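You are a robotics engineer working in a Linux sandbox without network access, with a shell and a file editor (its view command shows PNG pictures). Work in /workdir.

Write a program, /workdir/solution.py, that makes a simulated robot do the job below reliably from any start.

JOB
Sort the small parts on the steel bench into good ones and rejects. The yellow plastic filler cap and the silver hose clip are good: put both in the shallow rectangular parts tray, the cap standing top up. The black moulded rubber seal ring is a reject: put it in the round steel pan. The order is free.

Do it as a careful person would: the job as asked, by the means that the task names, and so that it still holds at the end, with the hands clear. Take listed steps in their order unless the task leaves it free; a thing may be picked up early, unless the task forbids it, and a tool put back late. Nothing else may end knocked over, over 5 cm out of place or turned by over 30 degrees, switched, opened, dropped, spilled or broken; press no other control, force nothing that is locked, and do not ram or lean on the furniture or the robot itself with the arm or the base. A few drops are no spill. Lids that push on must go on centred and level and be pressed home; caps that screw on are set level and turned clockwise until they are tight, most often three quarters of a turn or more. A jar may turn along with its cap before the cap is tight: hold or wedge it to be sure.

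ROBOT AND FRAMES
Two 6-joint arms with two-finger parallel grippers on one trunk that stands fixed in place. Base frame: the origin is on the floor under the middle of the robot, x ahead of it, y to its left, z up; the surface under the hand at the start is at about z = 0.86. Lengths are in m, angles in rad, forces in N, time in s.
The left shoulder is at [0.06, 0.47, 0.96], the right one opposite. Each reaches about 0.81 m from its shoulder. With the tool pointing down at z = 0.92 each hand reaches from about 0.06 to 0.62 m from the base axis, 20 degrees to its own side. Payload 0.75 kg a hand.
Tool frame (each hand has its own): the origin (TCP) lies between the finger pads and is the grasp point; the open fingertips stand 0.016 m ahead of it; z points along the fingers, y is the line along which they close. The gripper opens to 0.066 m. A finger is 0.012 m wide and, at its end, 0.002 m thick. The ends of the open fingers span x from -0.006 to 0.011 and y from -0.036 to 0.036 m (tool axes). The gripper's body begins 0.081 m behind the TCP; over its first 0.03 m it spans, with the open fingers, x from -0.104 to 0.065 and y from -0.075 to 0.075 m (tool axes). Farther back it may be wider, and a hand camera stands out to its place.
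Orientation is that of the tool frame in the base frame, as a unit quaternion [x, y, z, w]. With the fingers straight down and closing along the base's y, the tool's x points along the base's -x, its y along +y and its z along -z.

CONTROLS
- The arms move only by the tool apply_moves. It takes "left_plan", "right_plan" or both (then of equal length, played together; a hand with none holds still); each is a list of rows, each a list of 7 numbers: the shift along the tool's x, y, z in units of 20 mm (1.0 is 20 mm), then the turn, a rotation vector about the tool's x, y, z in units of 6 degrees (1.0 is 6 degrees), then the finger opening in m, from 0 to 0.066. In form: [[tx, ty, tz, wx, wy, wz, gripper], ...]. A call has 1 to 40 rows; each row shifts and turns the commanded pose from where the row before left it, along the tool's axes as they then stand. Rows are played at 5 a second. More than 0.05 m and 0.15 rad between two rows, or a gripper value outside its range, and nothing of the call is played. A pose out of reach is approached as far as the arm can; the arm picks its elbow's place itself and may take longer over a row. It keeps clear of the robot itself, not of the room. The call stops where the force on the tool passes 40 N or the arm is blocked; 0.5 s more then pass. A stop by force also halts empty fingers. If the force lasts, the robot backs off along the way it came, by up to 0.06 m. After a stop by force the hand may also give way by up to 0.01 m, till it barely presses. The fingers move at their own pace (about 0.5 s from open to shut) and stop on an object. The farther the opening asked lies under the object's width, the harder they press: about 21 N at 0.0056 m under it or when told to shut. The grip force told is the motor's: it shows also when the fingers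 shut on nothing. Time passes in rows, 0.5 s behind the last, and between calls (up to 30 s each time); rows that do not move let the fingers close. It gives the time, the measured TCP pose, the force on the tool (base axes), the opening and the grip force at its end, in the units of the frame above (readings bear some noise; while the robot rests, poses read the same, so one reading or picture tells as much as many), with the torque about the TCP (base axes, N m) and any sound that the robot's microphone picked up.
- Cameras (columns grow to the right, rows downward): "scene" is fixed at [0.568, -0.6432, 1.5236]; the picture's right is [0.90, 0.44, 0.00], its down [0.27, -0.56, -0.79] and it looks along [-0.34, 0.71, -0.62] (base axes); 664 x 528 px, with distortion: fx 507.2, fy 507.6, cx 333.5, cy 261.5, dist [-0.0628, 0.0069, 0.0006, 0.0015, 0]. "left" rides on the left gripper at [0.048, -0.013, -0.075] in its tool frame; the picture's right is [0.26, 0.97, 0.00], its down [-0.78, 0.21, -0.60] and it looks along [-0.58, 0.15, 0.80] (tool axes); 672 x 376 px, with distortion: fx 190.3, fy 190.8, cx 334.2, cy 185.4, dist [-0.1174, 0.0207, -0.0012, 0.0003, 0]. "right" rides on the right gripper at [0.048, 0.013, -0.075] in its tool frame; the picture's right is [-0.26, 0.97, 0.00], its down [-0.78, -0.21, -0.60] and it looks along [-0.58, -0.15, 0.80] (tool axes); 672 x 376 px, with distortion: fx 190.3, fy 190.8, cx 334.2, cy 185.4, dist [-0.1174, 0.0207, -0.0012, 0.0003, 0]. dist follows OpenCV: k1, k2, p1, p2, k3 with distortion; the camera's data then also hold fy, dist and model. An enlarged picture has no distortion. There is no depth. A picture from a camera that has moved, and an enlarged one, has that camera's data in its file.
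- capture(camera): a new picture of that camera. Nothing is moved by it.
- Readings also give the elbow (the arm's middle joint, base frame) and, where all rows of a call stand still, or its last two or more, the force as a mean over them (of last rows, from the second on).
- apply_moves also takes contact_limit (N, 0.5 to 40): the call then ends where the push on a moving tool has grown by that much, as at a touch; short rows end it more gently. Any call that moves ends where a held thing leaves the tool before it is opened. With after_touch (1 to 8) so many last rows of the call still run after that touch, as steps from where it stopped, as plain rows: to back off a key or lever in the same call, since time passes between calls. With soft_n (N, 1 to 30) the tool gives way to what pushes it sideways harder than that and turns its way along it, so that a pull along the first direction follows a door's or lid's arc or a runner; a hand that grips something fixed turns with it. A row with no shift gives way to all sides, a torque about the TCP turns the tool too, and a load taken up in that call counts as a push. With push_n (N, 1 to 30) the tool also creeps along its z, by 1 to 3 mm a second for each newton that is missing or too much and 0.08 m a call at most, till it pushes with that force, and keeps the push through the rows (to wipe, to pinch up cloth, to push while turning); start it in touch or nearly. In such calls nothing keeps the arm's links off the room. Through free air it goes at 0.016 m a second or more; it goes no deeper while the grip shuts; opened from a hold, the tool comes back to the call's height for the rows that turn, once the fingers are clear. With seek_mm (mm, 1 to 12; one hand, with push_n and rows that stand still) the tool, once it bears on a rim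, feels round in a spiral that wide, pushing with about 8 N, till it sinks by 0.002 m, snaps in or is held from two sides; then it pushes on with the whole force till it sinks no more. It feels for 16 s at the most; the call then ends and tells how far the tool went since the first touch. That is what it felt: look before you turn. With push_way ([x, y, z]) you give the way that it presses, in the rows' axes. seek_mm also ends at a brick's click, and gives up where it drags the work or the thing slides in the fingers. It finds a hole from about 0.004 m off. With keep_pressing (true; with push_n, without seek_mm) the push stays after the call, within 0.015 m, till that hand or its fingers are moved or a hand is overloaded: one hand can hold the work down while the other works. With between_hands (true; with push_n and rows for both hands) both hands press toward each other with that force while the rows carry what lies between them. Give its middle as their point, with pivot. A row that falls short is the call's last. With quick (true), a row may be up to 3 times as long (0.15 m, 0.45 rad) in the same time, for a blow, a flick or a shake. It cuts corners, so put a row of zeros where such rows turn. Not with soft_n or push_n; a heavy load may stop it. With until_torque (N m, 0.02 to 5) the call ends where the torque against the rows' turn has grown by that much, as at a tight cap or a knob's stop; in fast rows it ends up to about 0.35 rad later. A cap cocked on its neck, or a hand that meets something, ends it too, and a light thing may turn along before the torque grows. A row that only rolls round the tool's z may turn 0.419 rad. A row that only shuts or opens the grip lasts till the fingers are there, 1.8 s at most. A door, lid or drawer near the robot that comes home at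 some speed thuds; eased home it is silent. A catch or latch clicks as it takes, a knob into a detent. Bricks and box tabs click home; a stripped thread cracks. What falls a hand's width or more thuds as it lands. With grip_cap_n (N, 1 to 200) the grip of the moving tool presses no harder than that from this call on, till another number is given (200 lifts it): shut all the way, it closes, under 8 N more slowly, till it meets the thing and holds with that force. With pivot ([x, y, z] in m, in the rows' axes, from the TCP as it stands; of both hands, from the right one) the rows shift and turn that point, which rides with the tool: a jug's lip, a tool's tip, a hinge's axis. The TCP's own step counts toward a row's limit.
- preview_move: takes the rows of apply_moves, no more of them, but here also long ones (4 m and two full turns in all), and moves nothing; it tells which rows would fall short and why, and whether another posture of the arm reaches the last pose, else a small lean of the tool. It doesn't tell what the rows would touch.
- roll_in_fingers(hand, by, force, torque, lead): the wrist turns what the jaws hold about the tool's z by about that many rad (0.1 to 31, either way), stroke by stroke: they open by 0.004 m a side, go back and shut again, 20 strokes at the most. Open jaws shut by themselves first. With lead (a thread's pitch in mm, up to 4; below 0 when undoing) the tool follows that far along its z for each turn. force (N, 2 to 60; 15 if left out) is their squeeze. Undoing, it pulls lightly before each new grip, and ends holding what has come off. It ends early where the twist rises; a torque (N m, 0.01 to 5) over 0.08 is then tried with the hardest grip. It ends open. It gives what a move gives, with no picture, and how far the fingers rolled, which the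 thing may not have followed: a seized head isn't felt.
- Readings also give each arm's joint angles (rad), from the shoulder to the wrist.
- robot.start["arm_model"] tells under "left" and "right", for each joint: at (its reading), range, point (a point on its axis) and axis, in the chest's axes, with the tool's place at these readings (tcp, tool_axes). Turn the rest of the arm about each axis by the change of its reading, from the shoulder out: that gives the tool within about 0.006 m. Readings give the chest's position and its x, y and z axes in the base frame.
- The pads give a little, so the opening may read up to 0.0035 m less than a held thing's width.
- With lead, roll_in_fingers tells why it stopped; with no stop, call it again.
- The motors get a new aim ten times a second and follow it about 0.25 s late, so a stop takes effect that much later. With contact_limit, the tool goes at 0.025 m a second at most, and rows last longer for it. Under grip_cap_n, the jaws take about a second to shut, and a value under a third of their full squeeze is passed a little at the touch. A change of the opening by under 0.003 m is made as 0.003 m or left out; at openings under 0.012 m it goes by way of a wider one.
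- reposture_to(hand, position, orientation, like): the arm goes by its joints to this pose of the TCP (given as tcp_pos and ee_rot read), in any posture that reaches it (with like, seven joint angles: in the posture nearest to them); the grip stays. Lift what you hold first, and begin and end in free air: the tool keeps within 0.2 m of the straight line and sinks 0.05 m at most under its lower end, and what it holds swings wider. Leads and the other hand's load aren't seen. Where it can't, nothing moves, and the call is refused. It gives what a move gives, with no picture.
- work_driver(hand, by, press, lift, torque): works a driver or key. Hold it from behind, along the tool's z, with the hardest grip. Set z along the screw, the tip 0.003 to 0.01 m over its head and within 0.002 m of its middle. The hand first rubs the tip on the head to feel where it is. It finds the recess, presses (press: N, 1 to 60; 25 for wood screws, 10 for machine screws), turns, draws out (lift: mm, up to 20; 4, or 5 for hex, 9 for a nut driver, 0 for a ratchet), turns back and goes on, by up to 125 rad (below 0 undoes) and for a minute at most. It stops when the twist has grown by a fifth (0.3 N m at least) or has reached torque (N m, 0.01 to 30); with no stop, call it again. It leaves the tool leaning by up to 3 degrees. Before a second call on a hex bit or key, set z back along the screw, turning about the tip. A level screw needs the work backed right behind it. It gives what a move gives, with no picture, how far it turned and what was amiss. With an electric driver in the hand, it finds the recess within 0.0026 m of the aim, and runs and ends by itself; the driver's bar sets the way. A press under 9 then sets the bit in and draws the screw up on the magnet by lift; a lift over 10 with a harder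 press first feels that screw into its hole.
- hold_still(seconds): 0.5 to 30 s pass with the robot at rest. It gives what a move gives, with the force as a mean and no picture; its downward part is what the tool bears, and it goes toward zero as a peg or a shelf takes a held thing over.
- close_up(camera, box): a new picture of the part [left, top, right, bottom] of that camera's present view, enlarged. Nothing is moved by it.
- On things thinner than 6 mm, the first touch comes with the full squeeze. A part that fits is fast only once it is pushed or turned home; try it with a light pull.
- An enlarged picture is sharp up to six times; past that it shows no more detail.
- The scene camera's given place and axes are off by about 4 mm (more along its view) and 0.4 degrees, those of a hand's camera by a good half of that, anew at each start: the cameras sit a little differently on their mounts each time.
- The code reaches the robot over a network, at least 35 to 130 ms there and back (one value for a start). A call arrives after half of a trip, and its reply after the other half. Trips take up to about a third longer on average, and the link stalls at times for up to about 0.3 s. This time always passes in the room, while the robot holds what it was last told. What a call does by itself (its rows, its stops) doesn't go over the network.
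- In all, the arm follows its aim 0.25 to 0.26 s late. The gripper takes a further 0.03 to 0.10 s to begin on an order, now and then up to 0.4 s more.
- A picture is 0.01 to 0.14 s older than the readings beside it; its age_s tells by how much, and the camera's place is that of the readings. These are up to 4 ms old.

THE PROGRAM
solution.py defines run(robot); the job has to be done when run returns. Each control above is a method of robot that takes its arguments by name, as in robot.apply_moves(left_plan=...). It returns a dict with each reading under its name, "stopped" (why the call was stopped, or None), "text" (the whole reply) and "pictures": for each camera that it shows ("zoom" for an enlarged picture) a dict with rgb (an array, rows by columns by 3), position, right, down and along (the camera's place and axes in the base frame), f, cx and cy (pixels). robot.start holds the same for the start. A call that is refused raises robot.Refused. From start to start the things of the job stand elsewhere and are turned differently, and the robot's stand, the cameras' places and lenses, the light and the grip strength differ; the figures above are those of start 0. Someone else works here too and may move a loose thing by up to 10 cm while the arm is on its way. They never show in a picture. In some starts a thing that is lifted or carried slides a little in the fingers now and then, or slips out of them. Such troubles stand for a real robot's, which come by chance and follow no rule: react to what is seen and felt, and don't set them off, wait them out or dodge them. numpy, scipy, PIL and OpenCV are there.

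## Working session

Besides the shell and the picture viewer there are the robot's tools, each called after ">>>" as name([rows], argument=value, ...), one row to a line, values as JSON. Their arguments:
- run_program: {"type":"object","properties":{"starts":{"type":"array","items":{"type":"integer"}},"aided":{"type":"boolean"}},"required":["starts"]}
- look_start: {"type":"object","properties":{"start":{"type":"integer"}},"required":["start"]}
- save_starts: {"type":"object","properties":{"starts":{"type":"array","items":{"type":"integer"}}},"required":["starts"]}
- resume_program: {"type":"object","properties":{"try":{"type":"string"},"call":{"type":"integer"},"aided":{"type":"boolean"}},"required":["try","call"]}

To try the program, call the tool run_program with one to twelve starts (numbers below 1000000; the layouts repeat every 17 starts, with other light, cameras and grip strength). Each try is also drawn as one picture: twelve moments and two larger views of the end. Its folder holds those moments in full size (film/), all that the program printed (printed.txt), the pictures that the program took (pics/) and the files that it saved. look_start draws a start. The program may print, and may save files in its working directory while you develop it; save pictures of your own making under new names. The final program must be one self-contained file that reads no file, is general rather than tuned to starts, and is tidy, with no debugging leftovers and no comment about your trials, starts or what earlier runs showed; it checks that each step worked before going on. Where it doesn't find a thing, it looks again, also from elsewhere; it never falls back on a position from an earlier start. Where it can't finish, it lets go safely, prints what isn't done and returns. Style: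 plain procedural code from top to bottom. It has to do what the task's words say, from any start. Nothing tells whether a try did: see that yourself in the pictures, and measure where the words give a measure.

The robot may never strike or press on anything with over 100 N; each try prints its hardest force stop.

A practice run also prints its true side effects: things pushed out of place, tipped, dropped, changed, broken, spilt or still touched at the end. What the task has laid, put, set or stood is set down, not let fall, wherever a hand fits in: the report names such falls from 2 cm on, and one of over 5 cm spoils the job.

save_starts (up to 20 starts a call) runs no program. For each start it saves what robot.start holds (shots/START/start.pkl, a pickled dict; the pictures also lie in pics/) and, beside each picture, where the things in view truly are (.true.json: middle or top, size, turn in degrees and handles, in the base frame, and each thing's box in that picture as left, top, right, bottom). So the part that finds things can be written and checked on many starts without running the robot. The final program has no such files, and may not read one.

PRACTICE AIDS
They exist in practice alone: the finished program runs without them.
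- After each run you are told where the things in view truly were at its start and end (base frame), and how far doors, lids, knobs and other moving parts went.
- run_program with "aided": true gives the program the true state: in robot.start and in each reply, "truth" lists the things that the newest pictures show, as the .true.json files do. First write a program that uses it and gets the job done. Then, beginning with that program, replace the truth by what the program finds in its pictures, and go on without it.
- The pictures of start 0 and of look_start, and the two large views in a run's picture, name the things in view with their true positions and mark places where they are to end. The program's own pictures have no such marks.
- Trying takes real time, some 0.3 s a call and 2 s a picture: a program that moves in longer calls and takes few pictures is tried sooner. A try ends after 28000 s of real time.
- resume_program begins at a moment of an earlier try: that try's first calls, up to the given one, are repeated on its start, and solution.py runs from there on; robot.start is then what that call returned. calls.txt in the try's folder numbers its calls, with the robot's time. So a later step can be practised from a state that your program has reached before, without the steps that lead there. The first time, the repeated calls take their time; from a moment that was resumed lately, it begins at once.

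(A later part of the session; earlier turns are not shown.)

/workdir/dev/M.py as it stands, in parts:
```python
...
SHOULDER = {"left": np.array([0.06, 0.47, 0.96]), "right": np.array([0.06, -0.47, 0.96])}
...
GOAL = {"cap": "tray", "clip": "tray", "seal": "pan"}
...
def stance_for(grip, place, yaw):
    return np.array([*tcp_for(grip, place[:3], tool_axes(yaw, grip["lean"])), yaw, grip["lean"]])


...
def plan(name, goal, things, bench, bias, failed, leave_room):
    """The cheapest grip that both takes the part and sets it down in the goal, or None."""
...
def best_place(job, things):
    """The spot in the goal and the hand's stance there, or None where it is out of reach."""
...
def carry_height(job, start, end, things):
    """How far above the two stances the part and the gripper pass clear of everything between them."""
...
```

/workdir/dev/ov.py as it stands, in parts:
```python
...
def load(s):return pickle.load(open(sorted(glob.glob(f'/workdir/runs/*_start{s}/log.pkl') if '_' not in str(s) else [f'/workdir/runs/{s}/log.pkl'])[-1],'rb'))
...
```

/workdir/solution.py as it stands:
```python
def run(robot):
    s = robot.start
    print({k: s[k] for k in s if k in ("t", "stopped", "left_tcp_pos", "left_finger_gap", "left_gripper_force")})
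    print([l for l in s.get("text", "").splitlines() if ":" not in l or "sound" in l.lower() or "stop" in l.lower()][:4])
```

>>> resume_program(try="023_start2019", call=150)

```text
start 2019: the program ran to its end; ended at 147 s after 0 calls; force stops 0; side effects: clip s17 was dropped, not set down; 36 mm hose clip was let fall 10 cm into its place; picture: runs/028_start2019/film.png
truly, at the start (base frame, m): oil filler cap middle [0.33, 0.07, 0.873], turned -90.0 degrees; parts tray top [0.52, 0.07, 0.863], turned -90.0 degrees; 36 mm hose clip middle [0.391, 0.092, 0.866], turned -176.0 degrees; 72 mm oil seal middle [0.29, 0.178, 0.865], turned 139.0 degrees; drip pan middle [0.354, 0.353, 0.893], turned 95.0 degrees; combination spanner middle [0.53, 0.409, 0.864], turned -96.0 degrees; 62 mm ball bearing middle [0.59, 0.55, 0.869], turned -90.0 degrees; wrench socket middle [0.65, 0.33, 0.879], turned -90.0 degrees; valve spring retainer middle [0.69, 0.44, 0.899], slid to -0.0 (shut 0.0, open 0.018); valve spring retainer middle [0.69, 0.51, 0.899], slid to -0.0 (shut 0.0, open 0.018); valve spring middle [0.69, 0.44, 0.874], turned -90.0 degrees; valve spring middle [0.69, 0.51, 0.874], turned -90.0 degrees; parts tray middle [0.52, 0.07, 0.875], turned -90.0 degrees
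truly, at the end (base frame, m): oil filler cap middle [0.508, 0.112, 0.876], turned -70.0 degrees; parts tray top [0.52, 0.07, 0.863], turned -90.0 degrees; 36 mm hose clip middle [0.406, 0.074, 0.866], turned 173.0 degrees; 72 mm oil seal middle [0.351, 0.334, 0.869], turned 168.0 degrees; drip pan middle [0.354, 0.353, 0.893], turned 95.0 degrees; parts tray middle [0.52, 0.07, 0.875], turned -90.0 degrees; sponge middle [0.52, -0.1, 0.876]; combination spanner middle [0.53, 0.409, 0.864], turned -96.0 degrees; wrench socket middle [0.65, 0.33, 0.879], turned -90.0 degrees; left spark plug middle [0.82, 0.1, 0.972], turned -90.0 degrees; left stud nut middle [0.82, 0.19, 0.953], turned -90.0 degrees; right spark plug middle [0.82, -0.04, 0.972], turned -90.0 degrees
truly, parts that move: valve spring retainer slides from 0 (shut) to 18 (open) mm: -0 at the start, -0 to -0 on the way, -0 at the end
{'stopped': None, 't': 146.9, 'left_tcp_pos': [0.4006, 0.0888, 0.9899], 'left_finger_gap': 0.0, 'left_gripper_force': 16.4}
[]
```

>>> resume_program(try="023_start2019", call=191)

```text
start 2019: the program ran to its end; ended at 205 s after 0 calls; force stops 0; side effects: clip s17 was dropped, not set down; 36 mm hose clip was let fall 10 cm into its place; picture: runs/029_start2019/film.png
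truly, at the start (base frame, m): oil filler cap middle [0.33, 0.07, 0.873], turned -90.0 degrees; parts tray top [0.52, 0.07, 0.863], turned -90.0 degrees; 36 mm hose clip middle [0.391, 0.092, 0.866], turned -176.0 degrees; 72 mm oil seal middle [0.29, 0.178, 0.865], turned 139.0 degrees; drip pan middle [0.354, 0.353, 0.893], turned 95.0 degrees; combination spanner middle [0.53, 0.409, 0.864], turned -96.0 degrees; 62 mm ball bearing middle [0.59, 0.55, 0.869], turned -90.0 degrees; wrench socket middle [0.65, 0.33, 0.879], turned -90.0 degrees; valve spring retainer middle [0.69, 0.44, 0.899], slid to -0.0 (shut 0.0, open 0.018); valve spring retainer middle [0.69, 0.51, 0.899], slid to -0.0 (shut 0.0, open 0.018); valve spring middle [0.69, 0.44, 0.874], turned -90.0 degrees; valve spring middle [0.69, 0.51, 0.874], turned -90.0 degrees; parts tray middle [0.52, 0.07, 0.875], turned -90.0 degrees
truly, at the end (base frame, m): oil filler cap middle [0.508, 0.112, 0.876], turned -70.0 degrees; parts tray top [0.52, 0.07, 0.863], turned -90.0 degrees; 36 mm hose clip middle [0.406, 0.074, 0.866], turned 173.0 degrees; 72 mm oil seal middle [0.351, 0.334, 0.869], turned 168.0 degrees; drip pan middle [0.354, 0.353, 0.893], turned 95.0 degrees; parts tray middle [0.52, 0.07, 0.875], turned -90.0 degrees; sponge middle [0.52, -0.1, 0.876]; combination spanner middle [0.53, 0.409, 0.864], turned -96.0 degrees; wrench socket middle [0.65, 0.33, 0.879], turned -90.0 degrees; left spark plug middle [0.82, 0.1, 0.972], turned -90.0 degrees; left stud nut middle [0.82, 0.19, 0.953], turned -90.0 degrees; right spark plug middle [0.82, -0.04, 0.972], turned -90.0 degrees
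truly, parts that move: valve spring retainer slides from 0 (shut) to 18 (open) mm: -0 at the start, -0 to -0 on the way, -0 at the end
{'stopped': None, 't': 205.0, 'left_tcp_pos': [0.397, 0.0904, 1.0055], 'left_finger_gap': 0.0, 'left_gripper_force': 15.7}
[]
```

>>> resume_program(try="023_start2016", call=127)

```text
start 2016: the program ran to its end; ended at 145 s after 0 calls; force stops 0; side effects: none; picture: runs/030_start2016/film.png
truly, at the start (base frame, m): oil filler cap middle [0.38, 0.07, 0.873], turned -90.0 degrees; parts tray top [0.57, 0.07, 0.863], turned -90.0 degrees; 36 mm hose clip middle [0.416, -0.062, 0.866], turned 83.0 degrees; 72 mm oil seal middle [0.428, 0.161, 0.865], turned 168.0 degrees; drip pan middle [0.429, 0.465, 0.893], turned -33.0 degrees; sponge middle [0.57, -0.1, 0.876]; parts tray middle [0.57, 0.07, 0.875], turned -90.0 degrees; combination spanner middle [0.58, 0.409, 0.864], turned -96.0 degrees
truly, at the end (base frame, m): oil filler cap middle [0.558, 0.125, 0.876], turned -30.0 degrees; parts tray top [0.57, 0.07, 0.863], turned -90.0 degrees; 36 mm hose clip middle [0.412, -0.063, 0.866], turned 92.0 degrees; 72 mm oil seal middle [0.43, 0.475, 0.869], turned -154.0 degrees; drip pan middle [0.428, 0.462, 0.893], turned -34.0 degrees; sponge middle [0.57, -0.1, 0.876]; parts tray middle [0.57, 0.07, 0.875], turned -90.0 degrees; fitting bench bushes drawer middle [0.392, 0.16, 0.721], slid to 0.0 (shut 0.0, open 0.288); fitting bench springs drawer middle [0.392, 0.16, 0.606], slid to 0.0 (shut 0.0, open 0.288)
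truly, parts that move: fitting bench bushes drawer slides from 0 (shut) to 288 (open) mm: 0 at the start, 0 to 0 on the way, 0 at the end; fitting bench springs drawer slides from 0 (shut) to 288 (open) mm: 0 at the start, 0 to 0 on the way, 0 at the end; valve spring retainer slides from 0 (shut) to 18 (open) mm: -0 at the start, -0 to -0 on the way, -0 at the end; fitting bench sockets drawer slides from 0 (shut) to 288 (open) mm: 0 at the start, 0 to 0 on the way, 0 at the end
{'stopped': None, 't': 144.8, 'left_tcp_pos': [0.4156, -0.0734, 0.9422], 'left_finger_gap': 0.0, 'left_gripper_force': 19.0}
[]
```

```bash
cd /workdir; cp dev/safe3.py solution.py; cd dev; cat > t_carry.py <<'E'
from M import *
import M,pickle,glob
rows=[]
for f in sorted(glob.glob('../runs/019*/log.pkl')+glob.glob('../runs/020*/log.pkl')+glob.glob('../runs/022*/log.pkl')+glob.glob('../runs/024*/log.pkl')):
    for e in pickle.load(open(f,'rb')):
        if e['tag']=='survey':th=e['things']
        if e['tag']=='job' and not e['job']['tilt'] and e['job']['goal']!='bench':
            j=e['job'];pl=best_place(j,th)
            if pl is None:continue
            st=stance_for(j,th[j['name']],j['yaw']);st[2]=pl[1][2]
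            rows.append((j['name'],round(carry_height(j,st,pl[1],th),3),f.split('/')[2],int(np.degrees(j['lean']))))
import collections
for n in GOAL:print(n,sorted(collections.Counter(float(r[1]) for r in rows if r[0]==n).items()))
print([r for r in rows if r[0]!='seal' and r[1]>0.06])
L=pickle.load(open('../runs/024_start2019/log.pkl','rb'))
th={n:t.copy() for n,t in [e for e in L if e['tag']=='survey'][0]['things'].items()}
print({n:np.round(t,3).tolist() for n,t in th.items()})
th['cap'][:3]=[.508,.112,.863];th['seal'][:3]=[.351,.334,.863]
b={h:np.zeros(3) for h in SHOULDER}
j=plan('clip','tray',th,None,b,[],False);pl=best_place(j,th);st=stance_for(j,th['clip'],j['yaw']);st[2]=pl[1][2]
print(j['hand'],np.degrees([j['lean'],j['yaw']]),st,pl[1],carry_height(j,st,pl[1],th))
E
python t_carry.py
```

```text
cap [(0.055, 42)]
clip [(0.055, 43)]
seal [(0.09, 50)]
[]
{'pan': [0.351, 0.356, 0.86, 0.0, 0.0], 'tray': [0.517, 0.071, 0.86, 1.567, 0.0], 'sponge': [0.514, -0.094, 0.86, 0.003, 0.0], 'cap': [0.326, 0.074, 0.86, 0.0, 0.0], 'seal': [0.287, 0.182, 0.86, 0.0, 0.0], 'clip': [0.393, 0.095, 0.86, -3.089, 0.0]}
left [25.          1.57910291] [0.39133527 0.09500538 0.88130448 0.02756054 0.43633231] [ 0.52603672  0.04183686  0.88130448 -1.24225877  0.43633231] 0.054999999999999986
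```

```bash
cd /workdir; cat > solution.py <<'E'
def run(robot):
    s = robot.start
    print({k: s[k] for k in s if k in ("t", "stopped", "left_tcp_pos", "left_ee_rot", "left_finger_gap", "left_wrist_force")})
E
ls runs/023_start2019; ls runs/023_start2019/pics | grep -v png | head -3; sed -n 140,156p runs/023_start2019/calls.txt; ls runs/023_start2019/film
```

```text
calls.txt
film
film.png
pics
printed.txt
solution.py
000_left.json
000_right.json
000_scene.json
140 138.3 s apply_moves
141 139.1 s apply_moves
142 139.9 s apply_moves
143 140.8 s apply_moves
144 141.6 s apply_moves
145 142.9 s apply_moves
146 144.4 s apply_moves
147 145.4 s apply_moves
148 146.5 s apply_moves
149 147.5 s apply_moves
150 148.3 s apply_moves
151 149.9 s apply_moves
152 150.8 s apply_moves
153 151.8 s apply_moves
154 155.2 s apply_moves
155 155.3 s capture
156 157.9 s close_up
00_0s.png
01_25s.png
02_45s.png
03_62s.png
04_79s.png
05_99s.png
06_111s.png
07_133s.png
08_155s.png
09_210s.png
10_239s.png
11_263s.png
```

>>> resume_program(try="023_start2019", call=146)

```text
start 2019: the program ran to its end; ended at 143 s after 0 calls; force stops 0; side effects: clip s17 was dropped, not set down; 36 mm hose clip was let fall 8 cm into its place; picture: runs/031_start2019/film.png
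truly, at the start (base frame, m): oil filler cap middle [0.33, 0.07, 0.873], turned -90.0 degrees; parts tray top [0.52, 0.07, 0.863], turned -90.0 degrees; 36 mm hose clip middle [0.391, 0.092, 0.866], turned -176.0 degrees; 72 mm oil seal middle [0.29, 0.178, 0.865], turned 139.0 degrees; drip pan middle [0.354, 0.353, 0.893], turned 95.0 degrees; combination spanner middle [0.53, 0.409, 0.864], turned -96.0 degrees; 62 mm ball bearing middle [0.59, 0.55, 0.869], turned -90.0 degrees; wrench socket middle [0.65, 0.33, 0.879], turned -90.0 degrees; valve spring retainer middle [0.69, 0.44, 0.899], slid to -0.0 (shut 0.0, open 0.018); valve spring retainer middle [0.69, 0.51, 0.899], slid to -0.0 (shut 0.0, open 0.018); valve spring middle [0.69, 0.44, 0.874], turned -90.0 degrees; valve spring middle [0.69, 0.51, 0.874], turned -90.0 degrees; parts tray middle [0.52, 0.07, 0.875], turned -90.0 degrees
truly, at the end (base frame, m): oil filler cap middle [0.511, 0.115, 0.876], turned -71.0 degrees; parts tray top [0.52, 0.07, 0.863], turned -90.0 degrees; 36 mm hose clip middle [0.393, 0.037, 0.866], turned -44.0 degrees; 72 mm oil seal middle [0.353, 0.333, 0.869], turned 163.0 degrees; drip pan middle [0.354, 0.353, 0.893], turned 95.0 degrees; parts tray middle [0.52, 0.07, 0.875], turned -90.0 degrees; sponge middle [0.52, -0.1, 0.876]; combination spanner middle [0.53, 0.409, 0.864], turned -96.0 degrees; wrench socket middle [0.65, 0.33, 0.879], turned -90.0 degrees; left spark plug middle [0.82, 0.1, 0.972], turned -90.0 degrees; left stud nut middle [0.82, 0.19, 0.953], turned -90.0 degrees
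truly, parts that move: valve spring retainer slides from 0 (shut) to 18 (open) mm: -0 at the start, -0 to -0 on the way, -0 at the end
{'stopped': None, 't': 143.0, 'left_tcp_pos': [0.3912, 0.0917, 0.9091], 'left_ee_rot': [0.245, 0.946, -0.057, 0.204], 'left_wrist_force': [-0.5, -0.6, -8.9], 'left_finger_gap': 0.0}
```

>>> resume_program(try="023_start2019", call=147)

```text
start 2019: the program ran to its end; ended at 144 s after 0 calls; force stops 0; side effects: clip s17 was dropped, not set down; 36 mm hose clip was let fall 8 cm into its place; picture: runs/032_start2019/film.png
truly, at the start (base frame, m): oil filler cap middle [0.33, 0.07, 0.873], turned -90.0 degrees; parts tray top [0.52, 0.07, 0.863], turned -90.0 degrees; 36 mm hose clip middle [0.391, 0.092, 0.866], turned -176.0 degrees; 72 mm oil seal middle [0.29, 0.178, 0.865], turned 139.0 degrees; drip pan middle [0.354, 0.353, 0.893], turned 95.0 degrees; combination spanner middle [0.53, 0.409, 0.864], turned -96.0 degrees; 62 mm ball bearing middle [0.59, 0.55, 0.869], turned -90.0 degrees; wrench socket middle [0.65, 0.33, 0.879], turned -90.0 degrees; valve spring retainer middle [0.69, 0.44, 0.899], slid to -0.0 (shut 0.0, open 0.018); valve spring retainer middle [0.69, 0.51, 0.899], slid to -0.0 (shut 0.0, open 0.018); valve spring middle [0.69, 0.44, 0.874], turned -90.0 degrees; valve spring middle [0.69, 0.51, 0.874], turned -90.0 degrees; parts tray middle [0.52, 0.07, 0.875], turned -90.0 degrees
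truly, at the end (base frame, m): oil filler cap middle [0.511, 0.115, 0.876], turned -71.0 degrees; parts tray top [0.52, 0.07, 0.863], turned -90.0 degrees; 36 mm hose clip middle [0.393, 0.037, 0.866], turned -44.0 degrees; 72 mm oil seal middle [0.353, 0.333, 0.869], turned 163.0 degrees; drip pan middle [0.354, 0.353, 0.893], turned 95.0 degrees; parts tray middle [0.52, 0.07, 0.875], turned -90.0 degrees; sponge middle [0.52, -0.1, 0.876]; combination spanner middle [0.53, 0.409, 0.864], turned -96.0 degrees; wrench socket middle [0.65, 0.33, 0.879], turned -90.0 degrees; left spark plug middle [0.82, 0.1, 0.972], turned -90.0 degrees; left stud nut middle [0.82, 0.19, 0.953], turned -90.0 degrees; right spark plug middle [0.82, -0.04, 0.972], turned -90.0 degrees
truly, parts that move: valve spring retainer slides from 0 (shut) to 18 (open) mm: -0 at the start, -0 to -0 on the way, -0 at the end
{'stopped': None, 't': 144.2, 'left_tcp_pos': [0.3952, 0.0885, 0.9339], 'left_ee_rot': [0.243, 0.942, -0.067, 0.22], 'left_wrist_force': [0.4, -1.6, -8.0], 'left_finger_gap': 0.0}
```

>>> resume_program(try="023_start2019", call=148)

```text
start 2019: the program ran to its end; ended at 145 s after 0 calls; force stops 0; side effects: clip s17 was dropped, not set down; 36 mm hose clip was let fall 8 cm into its place; picture: runs/033_start2019/film.png
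truly, at the start (base frame, m): oil filler cap middle [0.33, 0.07, 0.873], turned -90.0 degrees; parts tray top [0.52, 0.07, 0.863], turned -90.0 degrees; 36 mm hose clip middle [0.391, 0.092, 0.866], turned -176.0 degrees; 72 mm oil seal middle [0.29, 0.178, 0.865], turned 139.0 degrees; drip pan middle [0.354, 0.353, 0.893], turned 95.0 degrees; combination spanner middle [0.53, 0.409, 0.864], turned -96.0 degrees; 62 mm ball bearing middle [0.59, 0.55, 0.869], turned -90.0 degrees; wrench socket middle [0.65, 0.33, 0.879], turned -90.0 degrees; valve spring retainer middle [0.69, 0.44, 0.899], slid to -0.0 (shut 0.0, open 0.018); valve spring retainer middle [0.69, 0.51, 0.899], slid to -0.0 (shut 0.0, open 0.018); valve spring middle [0.69, 0.44, 0.874], turned -90.0 degrees; valve spring middle [0.69, 0.51, 0.874], turned -90.0 degrees; parts tray middle [0.52, 0.07, 0.875], turned -90.0 degrees
truly, at the end (base frame, m): oil filler cap middle [0.511, 0.115, 0.876], turned -71.0 degrees; parts tray top [0.52, 0.07, 0.863], turned -90.0 degrees; 36 mm hose clip middle [0.393, 0.037, 0.866], turned -44.0 degrees; 72 mm oil seal middle [0.353, 0.333, 0.869], turned 163.0 degrees; drip pan middle [0.354, 0.353, 0.893], turned 95.0 degrees; parts tray middle [0.52, 0.07, 0.875], turned -90.0 degrees; sponge middle [0.52, -0.1, 0.876]; combination spanner middle [0.53, 0.409, 0.864], turned -96.0 degrees; wrench socket middle [0.65, 0.33, 0.879], turned -90.0 degrees; left spark plug middle [0.82, 0.1, 0.972], turned -90.0 degrees; left stud nut middle [0.82, 0.19, 0.953], turned -90.0 degrees; right spark plug middle [0.82, -0.04, 0.972], turned -90.0 degrees
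truly, parts that move: valve spring retainer slides from 0 (shut) to 18 (open) mm: -0 at the start, -0 to -0 on the way, -0 at the end
{'stopped': None, 't': 145.2, 'left_tcp_pos': [0.3982, 0.087, 0.9552], 'left_ee_rot': [0.244, 0.937, -0.074, 0.238], 'left_wrist_force': [0.2, -0.6, -8.6], 'left_finger_gap': 0.0}
```

>>> resume_program(try="023_start2019", call=149)

```text
start 2019: the program ran to its end; ended at 146 s after 0 calls; force stops 0; side effects: clip s17 was dropped, not set down; 36 mm hose clip was let fall 8 cm into its place; picture: runs/034_start2019/film.png
truly, at the start (base frame, m): oil filler cap middle [0.33, 0.07, 0.873], turned -90.0 degrees; parts tray top [0.52, 0.07, 0.863], turned -90.0 degrees; 36 mm hose clip middle [0.391, 0.092, 0.866], turned -176.0 degrees; 72 mm oil seal middle [0.29, 0.178, 0.865], turned 139.0 degrees; drip pan middle [0.354, 0.353, 0.893], turned 95.0 degrees; combination spanner middle [0.53, 0.409, 0.864], turned -96.0 degrees; 62 mm ball bearing middle [0.59, 0.55, 0.869], turned -90.0 degrees; wrench socket middle [0.65, 0.33, 0.879], turned -90.0 degrees; valve spring retainer middle [0.69, 0.44, 0.899], slid to -0.0 (shut 0.0, open 0.018); valve spring retainer middle [0.69, 0.51, 0.899], slid to -0.0 (shut 0.0, open 0.018); valve spring middle [0.69, 0.44, 0.874], turned -90.0 degrees; valve spring middle [0.69, 0.51, 0.874], turned -90.0 degrees; parts tray middle [0.52, 0.07, 0.875], turned -90.0 degrees
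truly, at the end (base frame, m): oil filler cap middle [0.511, 0.115, 0.876], turned -71.0 degrees; parts tray top [0.52, 0.07, 0.863], turned -90.0 degrees; 36 mm hose clip middle [0.393, 0.037, 0.866], turned -44.0 degrees; 72 mm oil seal middle [0.353, 0.333, 0.869], turned 163.0 degrees; drip pan middle [0.354, 0.353, 0.893], turned 95.0 degrees; parts tray middle [0.52, 0.07, 0.875], turned -90.0 degrees; sponge middle [0.52, -0.1, 0.876]; combination spanner middle [0.53, 0.409, 0.864], turned -96.0 degrees; wrench socket middle [0.65, 0.33, 0.879], turned -90.0 degrees; left spark plug middle [0.82, 0.1, 0.972], turned -90.0 degrees; left stud nut middle [0.82, 0.19, 0.953], turned -90.0 degrees; right spark plug middle [0.82, -0.04, 0.972], turned -90.0 degrees
truly, parts that move: valve spring retainer slides from 0 (shut) to 18 (open) mm: -0 at the start, -0 to -0 on the way, -0 at the end
{'stopped': None, 't': 146.2, 'left_tcp_pos': [0.3997, 0.0868, 0.9696], 'left_ee_rot': [0.243, 0.934, -0.08, 0.25], 'left_wrist_force': [1.4, -1.8, -7.4], 'left_finger_gap': 0.0}
```

```bash
cd /workdir; cp dev/safe3.py solution.py
```

```text
(no output)
```

```bash
cd /workdir; cmp solution.py dev/safe3.py; for f in $(grep -l 'left the tool' runs/0{14,15,16,17,18,19,20,22}*/trace.txt); do echo == $f; grep -B5 -A4 'left the tool' $f | cut -c1-170 | sed 's/F \[[^]]*\]//' ; done | head -150
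```

```text
== runs/016_start500/trace.txt
@164.2 TOUCH above=5.3
    165.7 left n=3 [0.4184, 0.1073, 0.8773] gap 0.0083   
@165.7 GRIP gap=8.3
    167.1 left n=4 [0.4182, 0.114, 0.8932] gap 0.0083   
    168.4 left n=3 [0.4204, 0.1093, 0.9177] gap 0.0099   
    169.6 left n=2 [0.4201, 0.1091, 0.9241] gap 0.0  STOP stopped in row 1 (left hand): the held thing left the tool; the commanded pose is now the meas
    170.6 left n=2 [0.4185, 0.1094, 0.9518] gap 0.0   
    171.5 left n=1 [0.4183, 0.1067, 0.9618] gap 0.0   
@171.5 FAILED held=False
    172.9 left n=3 [0.4176, 0.1061, 0.9636] gap 0.0139   
== runs/016_start503/trace.txt
    290.6 left n=1 [0.4033, -0.0731, 0.883] gap 0.0659   
    291.4 left n=1 [0.4025, -0.0707, 0.8833] gap 0.0659   
@291.4 TOUCH above=4.4
    292.8 left n=3 [0.4023, -0.0705, 0.8827] gap 0.0422   
@292.8 GRIP gap=42.2
    294.9 left n=4 [0.4, -0.0677, 0.8963] gap 0.0  STOP stopped in row 4 (left hand): the held thing left the tool; the commanded pose is now the meas
    296.1 left n=3 [0.4003, -0.0689, 0.9008] gap 0.0   
    297.2 left n=2 [0.4019, -0.0703, 0.9211] gap 0.0   
    298.0 left n=1 [0.4021, -0.07, 0.9368] gap 0.0   
@298.0 FAILED held=False
--
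    353.9 left n=3 [0.4013, -0.0667, 0.8818] gap 0.042   
@353.9 GRIP gap=42.0
    355.4 left n=4 [0.4019, -0.0596, 0.8953] gap 0.042   
    356.6 left n=3 [0.4028, -0.0643, 0.9133] gap 0.042   
    357.5 left n=1 [0.401, -0.067, 0.937] gap 0.043   
    358.3 left n=10 [0.4008, -0.0669, 0.9448] gap 0.0  STOP stopped in row 1 (left hand): the held thing left the tool; the commanded pose is now the 
@358.3 SLIP at=[0.4008, -0.0669, 0.9448]
    359.5 left n=3 [0.4008, -0.0671, 0.9451] gap 0.0   
    362.5 left n=12 [0.5512, 0.0888, 0.9357] gap 0.0   
@362.5 FAILED held=False
== runs/016_start504/trace.txt
    151.4 right n=3 [0.3519, -0.1765, 0.8808] gap 0.0343   
@151.4 GRIP gap=34.3
    152.9 right n=4 [0.3484, -0.1834, 0.9011] gap 0.0343   
    153.9 right n=2 [0.3509, -0.1773, 0.9204] gap 0.0343   
    154.7 right n=1 [0.3513, -0.1756, 0.9328] gap 0.0343   
    156.5 right n=11 [0.3941, -0.1473, 0.9478] gap 0.0  STOP stopped in row 3 (right hand): the held thing left the tool; the commanded pose is now th
@156.5 SLIP at=[0.3941, -0.1473, 0.9478]
    157.7 right n=3 [0.3941, -0.1473, 0.9478] gap 0.0   
    160.1 right n=9 [0.5288, -0.0592, 0.9352] gap 0.0   
@160.1 FAILED held=False
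== runs/016_start506/trace.txt
    208.2 left n=1 [0.5419, 0.0613, 0.8811] gap 0.0654   
@208.2 TOUCH above=1.8
    209.7 left n=3 [0.5433, 0.0635, 0.8806] gap 0.0465   
@209.7 GRIP gap=46.5
    211.2 left n=4 [0.539, 0.0669, 0.8885] gap 0.0465   
    212.9 left n=3 [0.543, 0.0639, 0.9179] gap 0.0  STOP stopped in row 3 (left hand): the held thing left the tool; the commanded pose is now the measu
    213.7 left n=1 [0.5421, 0.0647, 0.9184] gap 0.0   
    214.4 left n=1 [0.5433, 0.0636, 0.9285] gap 0.0   
@214.4 FAILED held=False
    216.0 left n=3 [0.5431, 0.0628, 0.9303] gap 0.0141   
== runs/017_start518/trace.txt
    212.2 right n=1 [0.3493, -0.1221, 0.8792] gap 0.0553   
    213.0 right n=1 [0.349, -0.1222, 0.8793] gap 0.0556   
@213.0 TOUCH above=3.4
    214.3 right n=3 [0.3509, -0.1236, 0.8785] gap 0.0329   
@214.3 GRIP gap=32.9
    216.4 right n=4 [0.3443, -0.1266, 0.897] gap 0.0  STOP stopped in row 4 (right hand): the held thing left the tool; the commanded pose is now the 
    217.4 right n=2 [0.3477, -0.1259, 0.9056] gap 0.0   
    218.5 right n=2 [0.3506, -0.1237, 0.9191] gap 0.0   
    219.3 right n=1 [0.3519, -0.1239, 0.9329] gap 0.0   
@219.3 FAILED held=False
--
    357.6 right n=3 [0.4281, -0.0828, 0.8802] gap 0.0469   
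@357.6 GRIP gap=46.9
    359.0 right n=4 [0.4222, -0.0871, 0.8914] gap 0.0469   
    360.3 right n=3 [0.4264, -0.0818, 0.9214] gap 0.0469   
    361.1 right n=1 [0.4276, -0.0817, 0.935] gap 0.0469   
    364.0 right n=11 [0.6123, -0.0947, 0.9592] gap 0.0  STOP stopped in row 10 (right hand): the held thing left the tool; the commanded pose is now the
    365.2 right n=3 [0.6431, -0.0975, 0.9433] gap 0.0   
@365.2 FAILED held=False
    366.6 right n=3 [0.6436, -0.0977, 0.9433] gap 0.014   
    367.6 right n=2 [0.6418, -0.0987, 0.9532] gap 0.014   
== runs/018_start523/trace.txt
    221.2 left n=1 [0.5108, 0.1139, 0.8802] gap 0.0657   
    222.0 left n=1 [0.5107, 0.1139, 0.8803] gap 0.0657   
@222.0 TOUCH above=-1.6
    223.4 left n=3 [0.5115, 0.115, 0.8798] gap 0.0346   
@223.4 GRIP gap=34.6
    225.6 left n=4 [0.5072, 0.1142, 0.9031] gap 0.0  STOP stopped in row 4 (left hand): the held thing left the tool; the commanded pose is now the mea
    226.6 left n=2 [0.5098, 0.1165, 0.9038] gap 0.0   
    227.6 left n=2 [0.5129, 0.1142, 0.9213] gap 0.0   
    228.4 left n=1 [0.5114, 0.1164, 0.9336] gap 0.0   
@228.4 FAILED held=False
== runs/019_start603/trace.txt
    102.0 right n=3 [0.356, -0.1196, 0.8786] gap 0.0322   
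@102.0 GRIP gap=32.2
    103.4 right n=4 [0.3504, -0.1249, 0.8952] gap 0.0322   
    104.5 right n=3 [0.3548, -0.1186, 0.9185] gap 0.0322   
    105.3 right n=1 [0.3556, -0.1191, 0.9349] gap 0.0322   
    108.2 right n=12 [0.4315, -0.1259, 0.951] gap 0.0  STOP stopped in row 8 (right hand): the held thing left the tool; the commanded pose is now the me
    109.5 right n=4 [0.466, -0.1279, 0.938] gap 0.0   
@109.5 FAILED held=False
    110.9 right n=3 [0.4674, -0.1278, 0.9385] gap 0.014   
    111.9 right n=2 [0.4677, -0.1297, 0.9492] gap 0.014   
== runs/020_start609/trace.txt
    141.0 left n=1 [0.3848, -0.0849, 0.8757] gap 0.0657   
@141.0 TOUCH above=3.5
    142.5 left n=3 [0.3836, -0.0859, 0.8756] gap 0.0438   
@142.5 GRIP gap=43.8
    144.0 left n=4 [0.3815, -0.081, 0.8836] gap 0.0438   
    145.9 left n=3 [0.384, -0.0861, 0.9131] gap 0.0  STOP stopped in row 3 (left hand): the held thing left the tool; the commanded pose is now the meas
    147.0 left n=1 [0.3832, -0.0837, 0.9161] gap 0.0   
    147.9 left n=1 [0.3828, -0.0856, 0.9225] gap 0.0   
@147.9 FAILED held=False
    149.4 left n=3 [0.3825, -0.0861, 0.9248] gap 0.0139   
== runs/022_start530/trace.txt
    275.1 left n=3 [0.3193, -0.0568, 0.8737] gap 0.0105   
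@275.1 GRIP gap=10.5
    276.6 left n=4 [0.3161, -0.0516, 0.8912] gap 0.0105   
    277.9 left n=2 [0.3186, -0.0586, 0.9117] gap 0.0105   
    279.1 left n=3 [0.3185, -0.0564, 0.9634] gap 0.0105   
    281.5 left n=10 [0.3478, 0.0597, 0.9685] gap 0.0  STOP stopped in row 7 (left hand): the held thing left the tool; the commanded pose is now the mea
    283.0 left n=4 [0.3636, 0.1351, 0.9543] gap 0.0   
@283.0 FAILED held=False
    284.4 left n=3 [0.3634, 0.1364, 0.9546] gap 0.014   
    285.3 left n=1 [0.3612, 0.1383, 0.9559] gap 0.014   
== runs/022_start533/trace.txt
    25.9 right n=3 [0.3255, -0.1789, 0.8776] gap 0.0463   
@25.9 GRIP gap=46.3
    27.3 right n=4 [0.3251, -0.1845, 0.8974] gap 0.0463   
    28.3 right n=2 [0.3259, -0.1805, 0.9193] gap 0.0463   
    29.1 right n=1 [0.3255, -0.1788, 0.9326] gap 0.0463   
    31.1 right n=9 [0.4118, -0.166, 0.9458] gap 0.0  STOP stopped in row 5 (right hand): the held thing left the tool; the commanded pose is now the meas
    32.8 right n=5 [0.4984, -0.1554, 0.9372] gap 0.0   
@32.8 FAILED held=False
    34.2 right n=3 [0.4986, -0.1554, 0.9372] gap 0.0139   
    35.1 right n=2 [0.4996, -0.1568, 0.958] gap 0.0139   
--
    130.4 right n=1 [0.5062, -0.1571, 0.881] gap 0.0557   
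@130.4 TOUCH above=4.7
    131.7 right n=3 [0.5048, -0.1568, 0.8806] gap 0.0353   
@131.7 GRIP gap=35.3
    133.2 right n=4 [0.5007, -0.1609, 0.8926] gap 0.0353   
    135.0 right n=3 [0.5061, -0.1585, 0.9225] gap 0.0  STOP stopped in row 3 (right hand): the held thing left the tool; the commanded pose is now the
    135.8 right n=1 [0.5048, -0.1589, 0.9241] gap 0.0   
@135.8 FAILED held=False
    137.2 right n=3 [0.5041, -0.1584, 0.9244] gap 0.0139   
    138.6 right n=4 [0.5036, -0.1583, 0.9504] gap 0.0139   
--
@185.1 TOUCH above=4.5
    186.5 right n=3 [0.5216, -0.156, 0.8815] gap 0.0346   
@186.5 GRIP gap=34.6
    187.9 right n=4 [0.5183, -0.16, 0.9] gap 0.0346   
    188.9 right n=2 [0.5214, -0.1577, 0.9129] gap 0.0346   
    190.3 right n=1 [0.5226, -0.1563, 0.9331] gap 0.0  STOP stopped in row 1 (right hand): the held thing left the tool; the commanded pose is now thegrep: runs/014*/trace.txt: No such file or directory
```

```bash
cd /workdir; cmp solution.py dev/safe3.py && echo clean; python -m pyflakes solution.py 2>&1 | head; python - <<'E'
import ast,re
s=open('/workdir/solution.py').read();t=ast.parse(s)
names=[n.name for n in t.body if isinstance(n,ast.FunctionDef)]+[x.id for n in t.body if isinstance(n,ast.Assign) for y in n.targets for x in ast.walk(y) if isinstance(x,ast.Name)]
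print('unused:',[n for n in names if len(re.findall(r'\b'+n+r'\b',s))<2])
print('suspicious:',re.findall(r'truth|trace|open\(|pickle|debug|TODO',s), 'longest line',max(map(len,s.splitlines())))
E
```

```text
clean
python3.13: No module named pyflakes
unused: ['run']
suspicious: [] longest line 135
```

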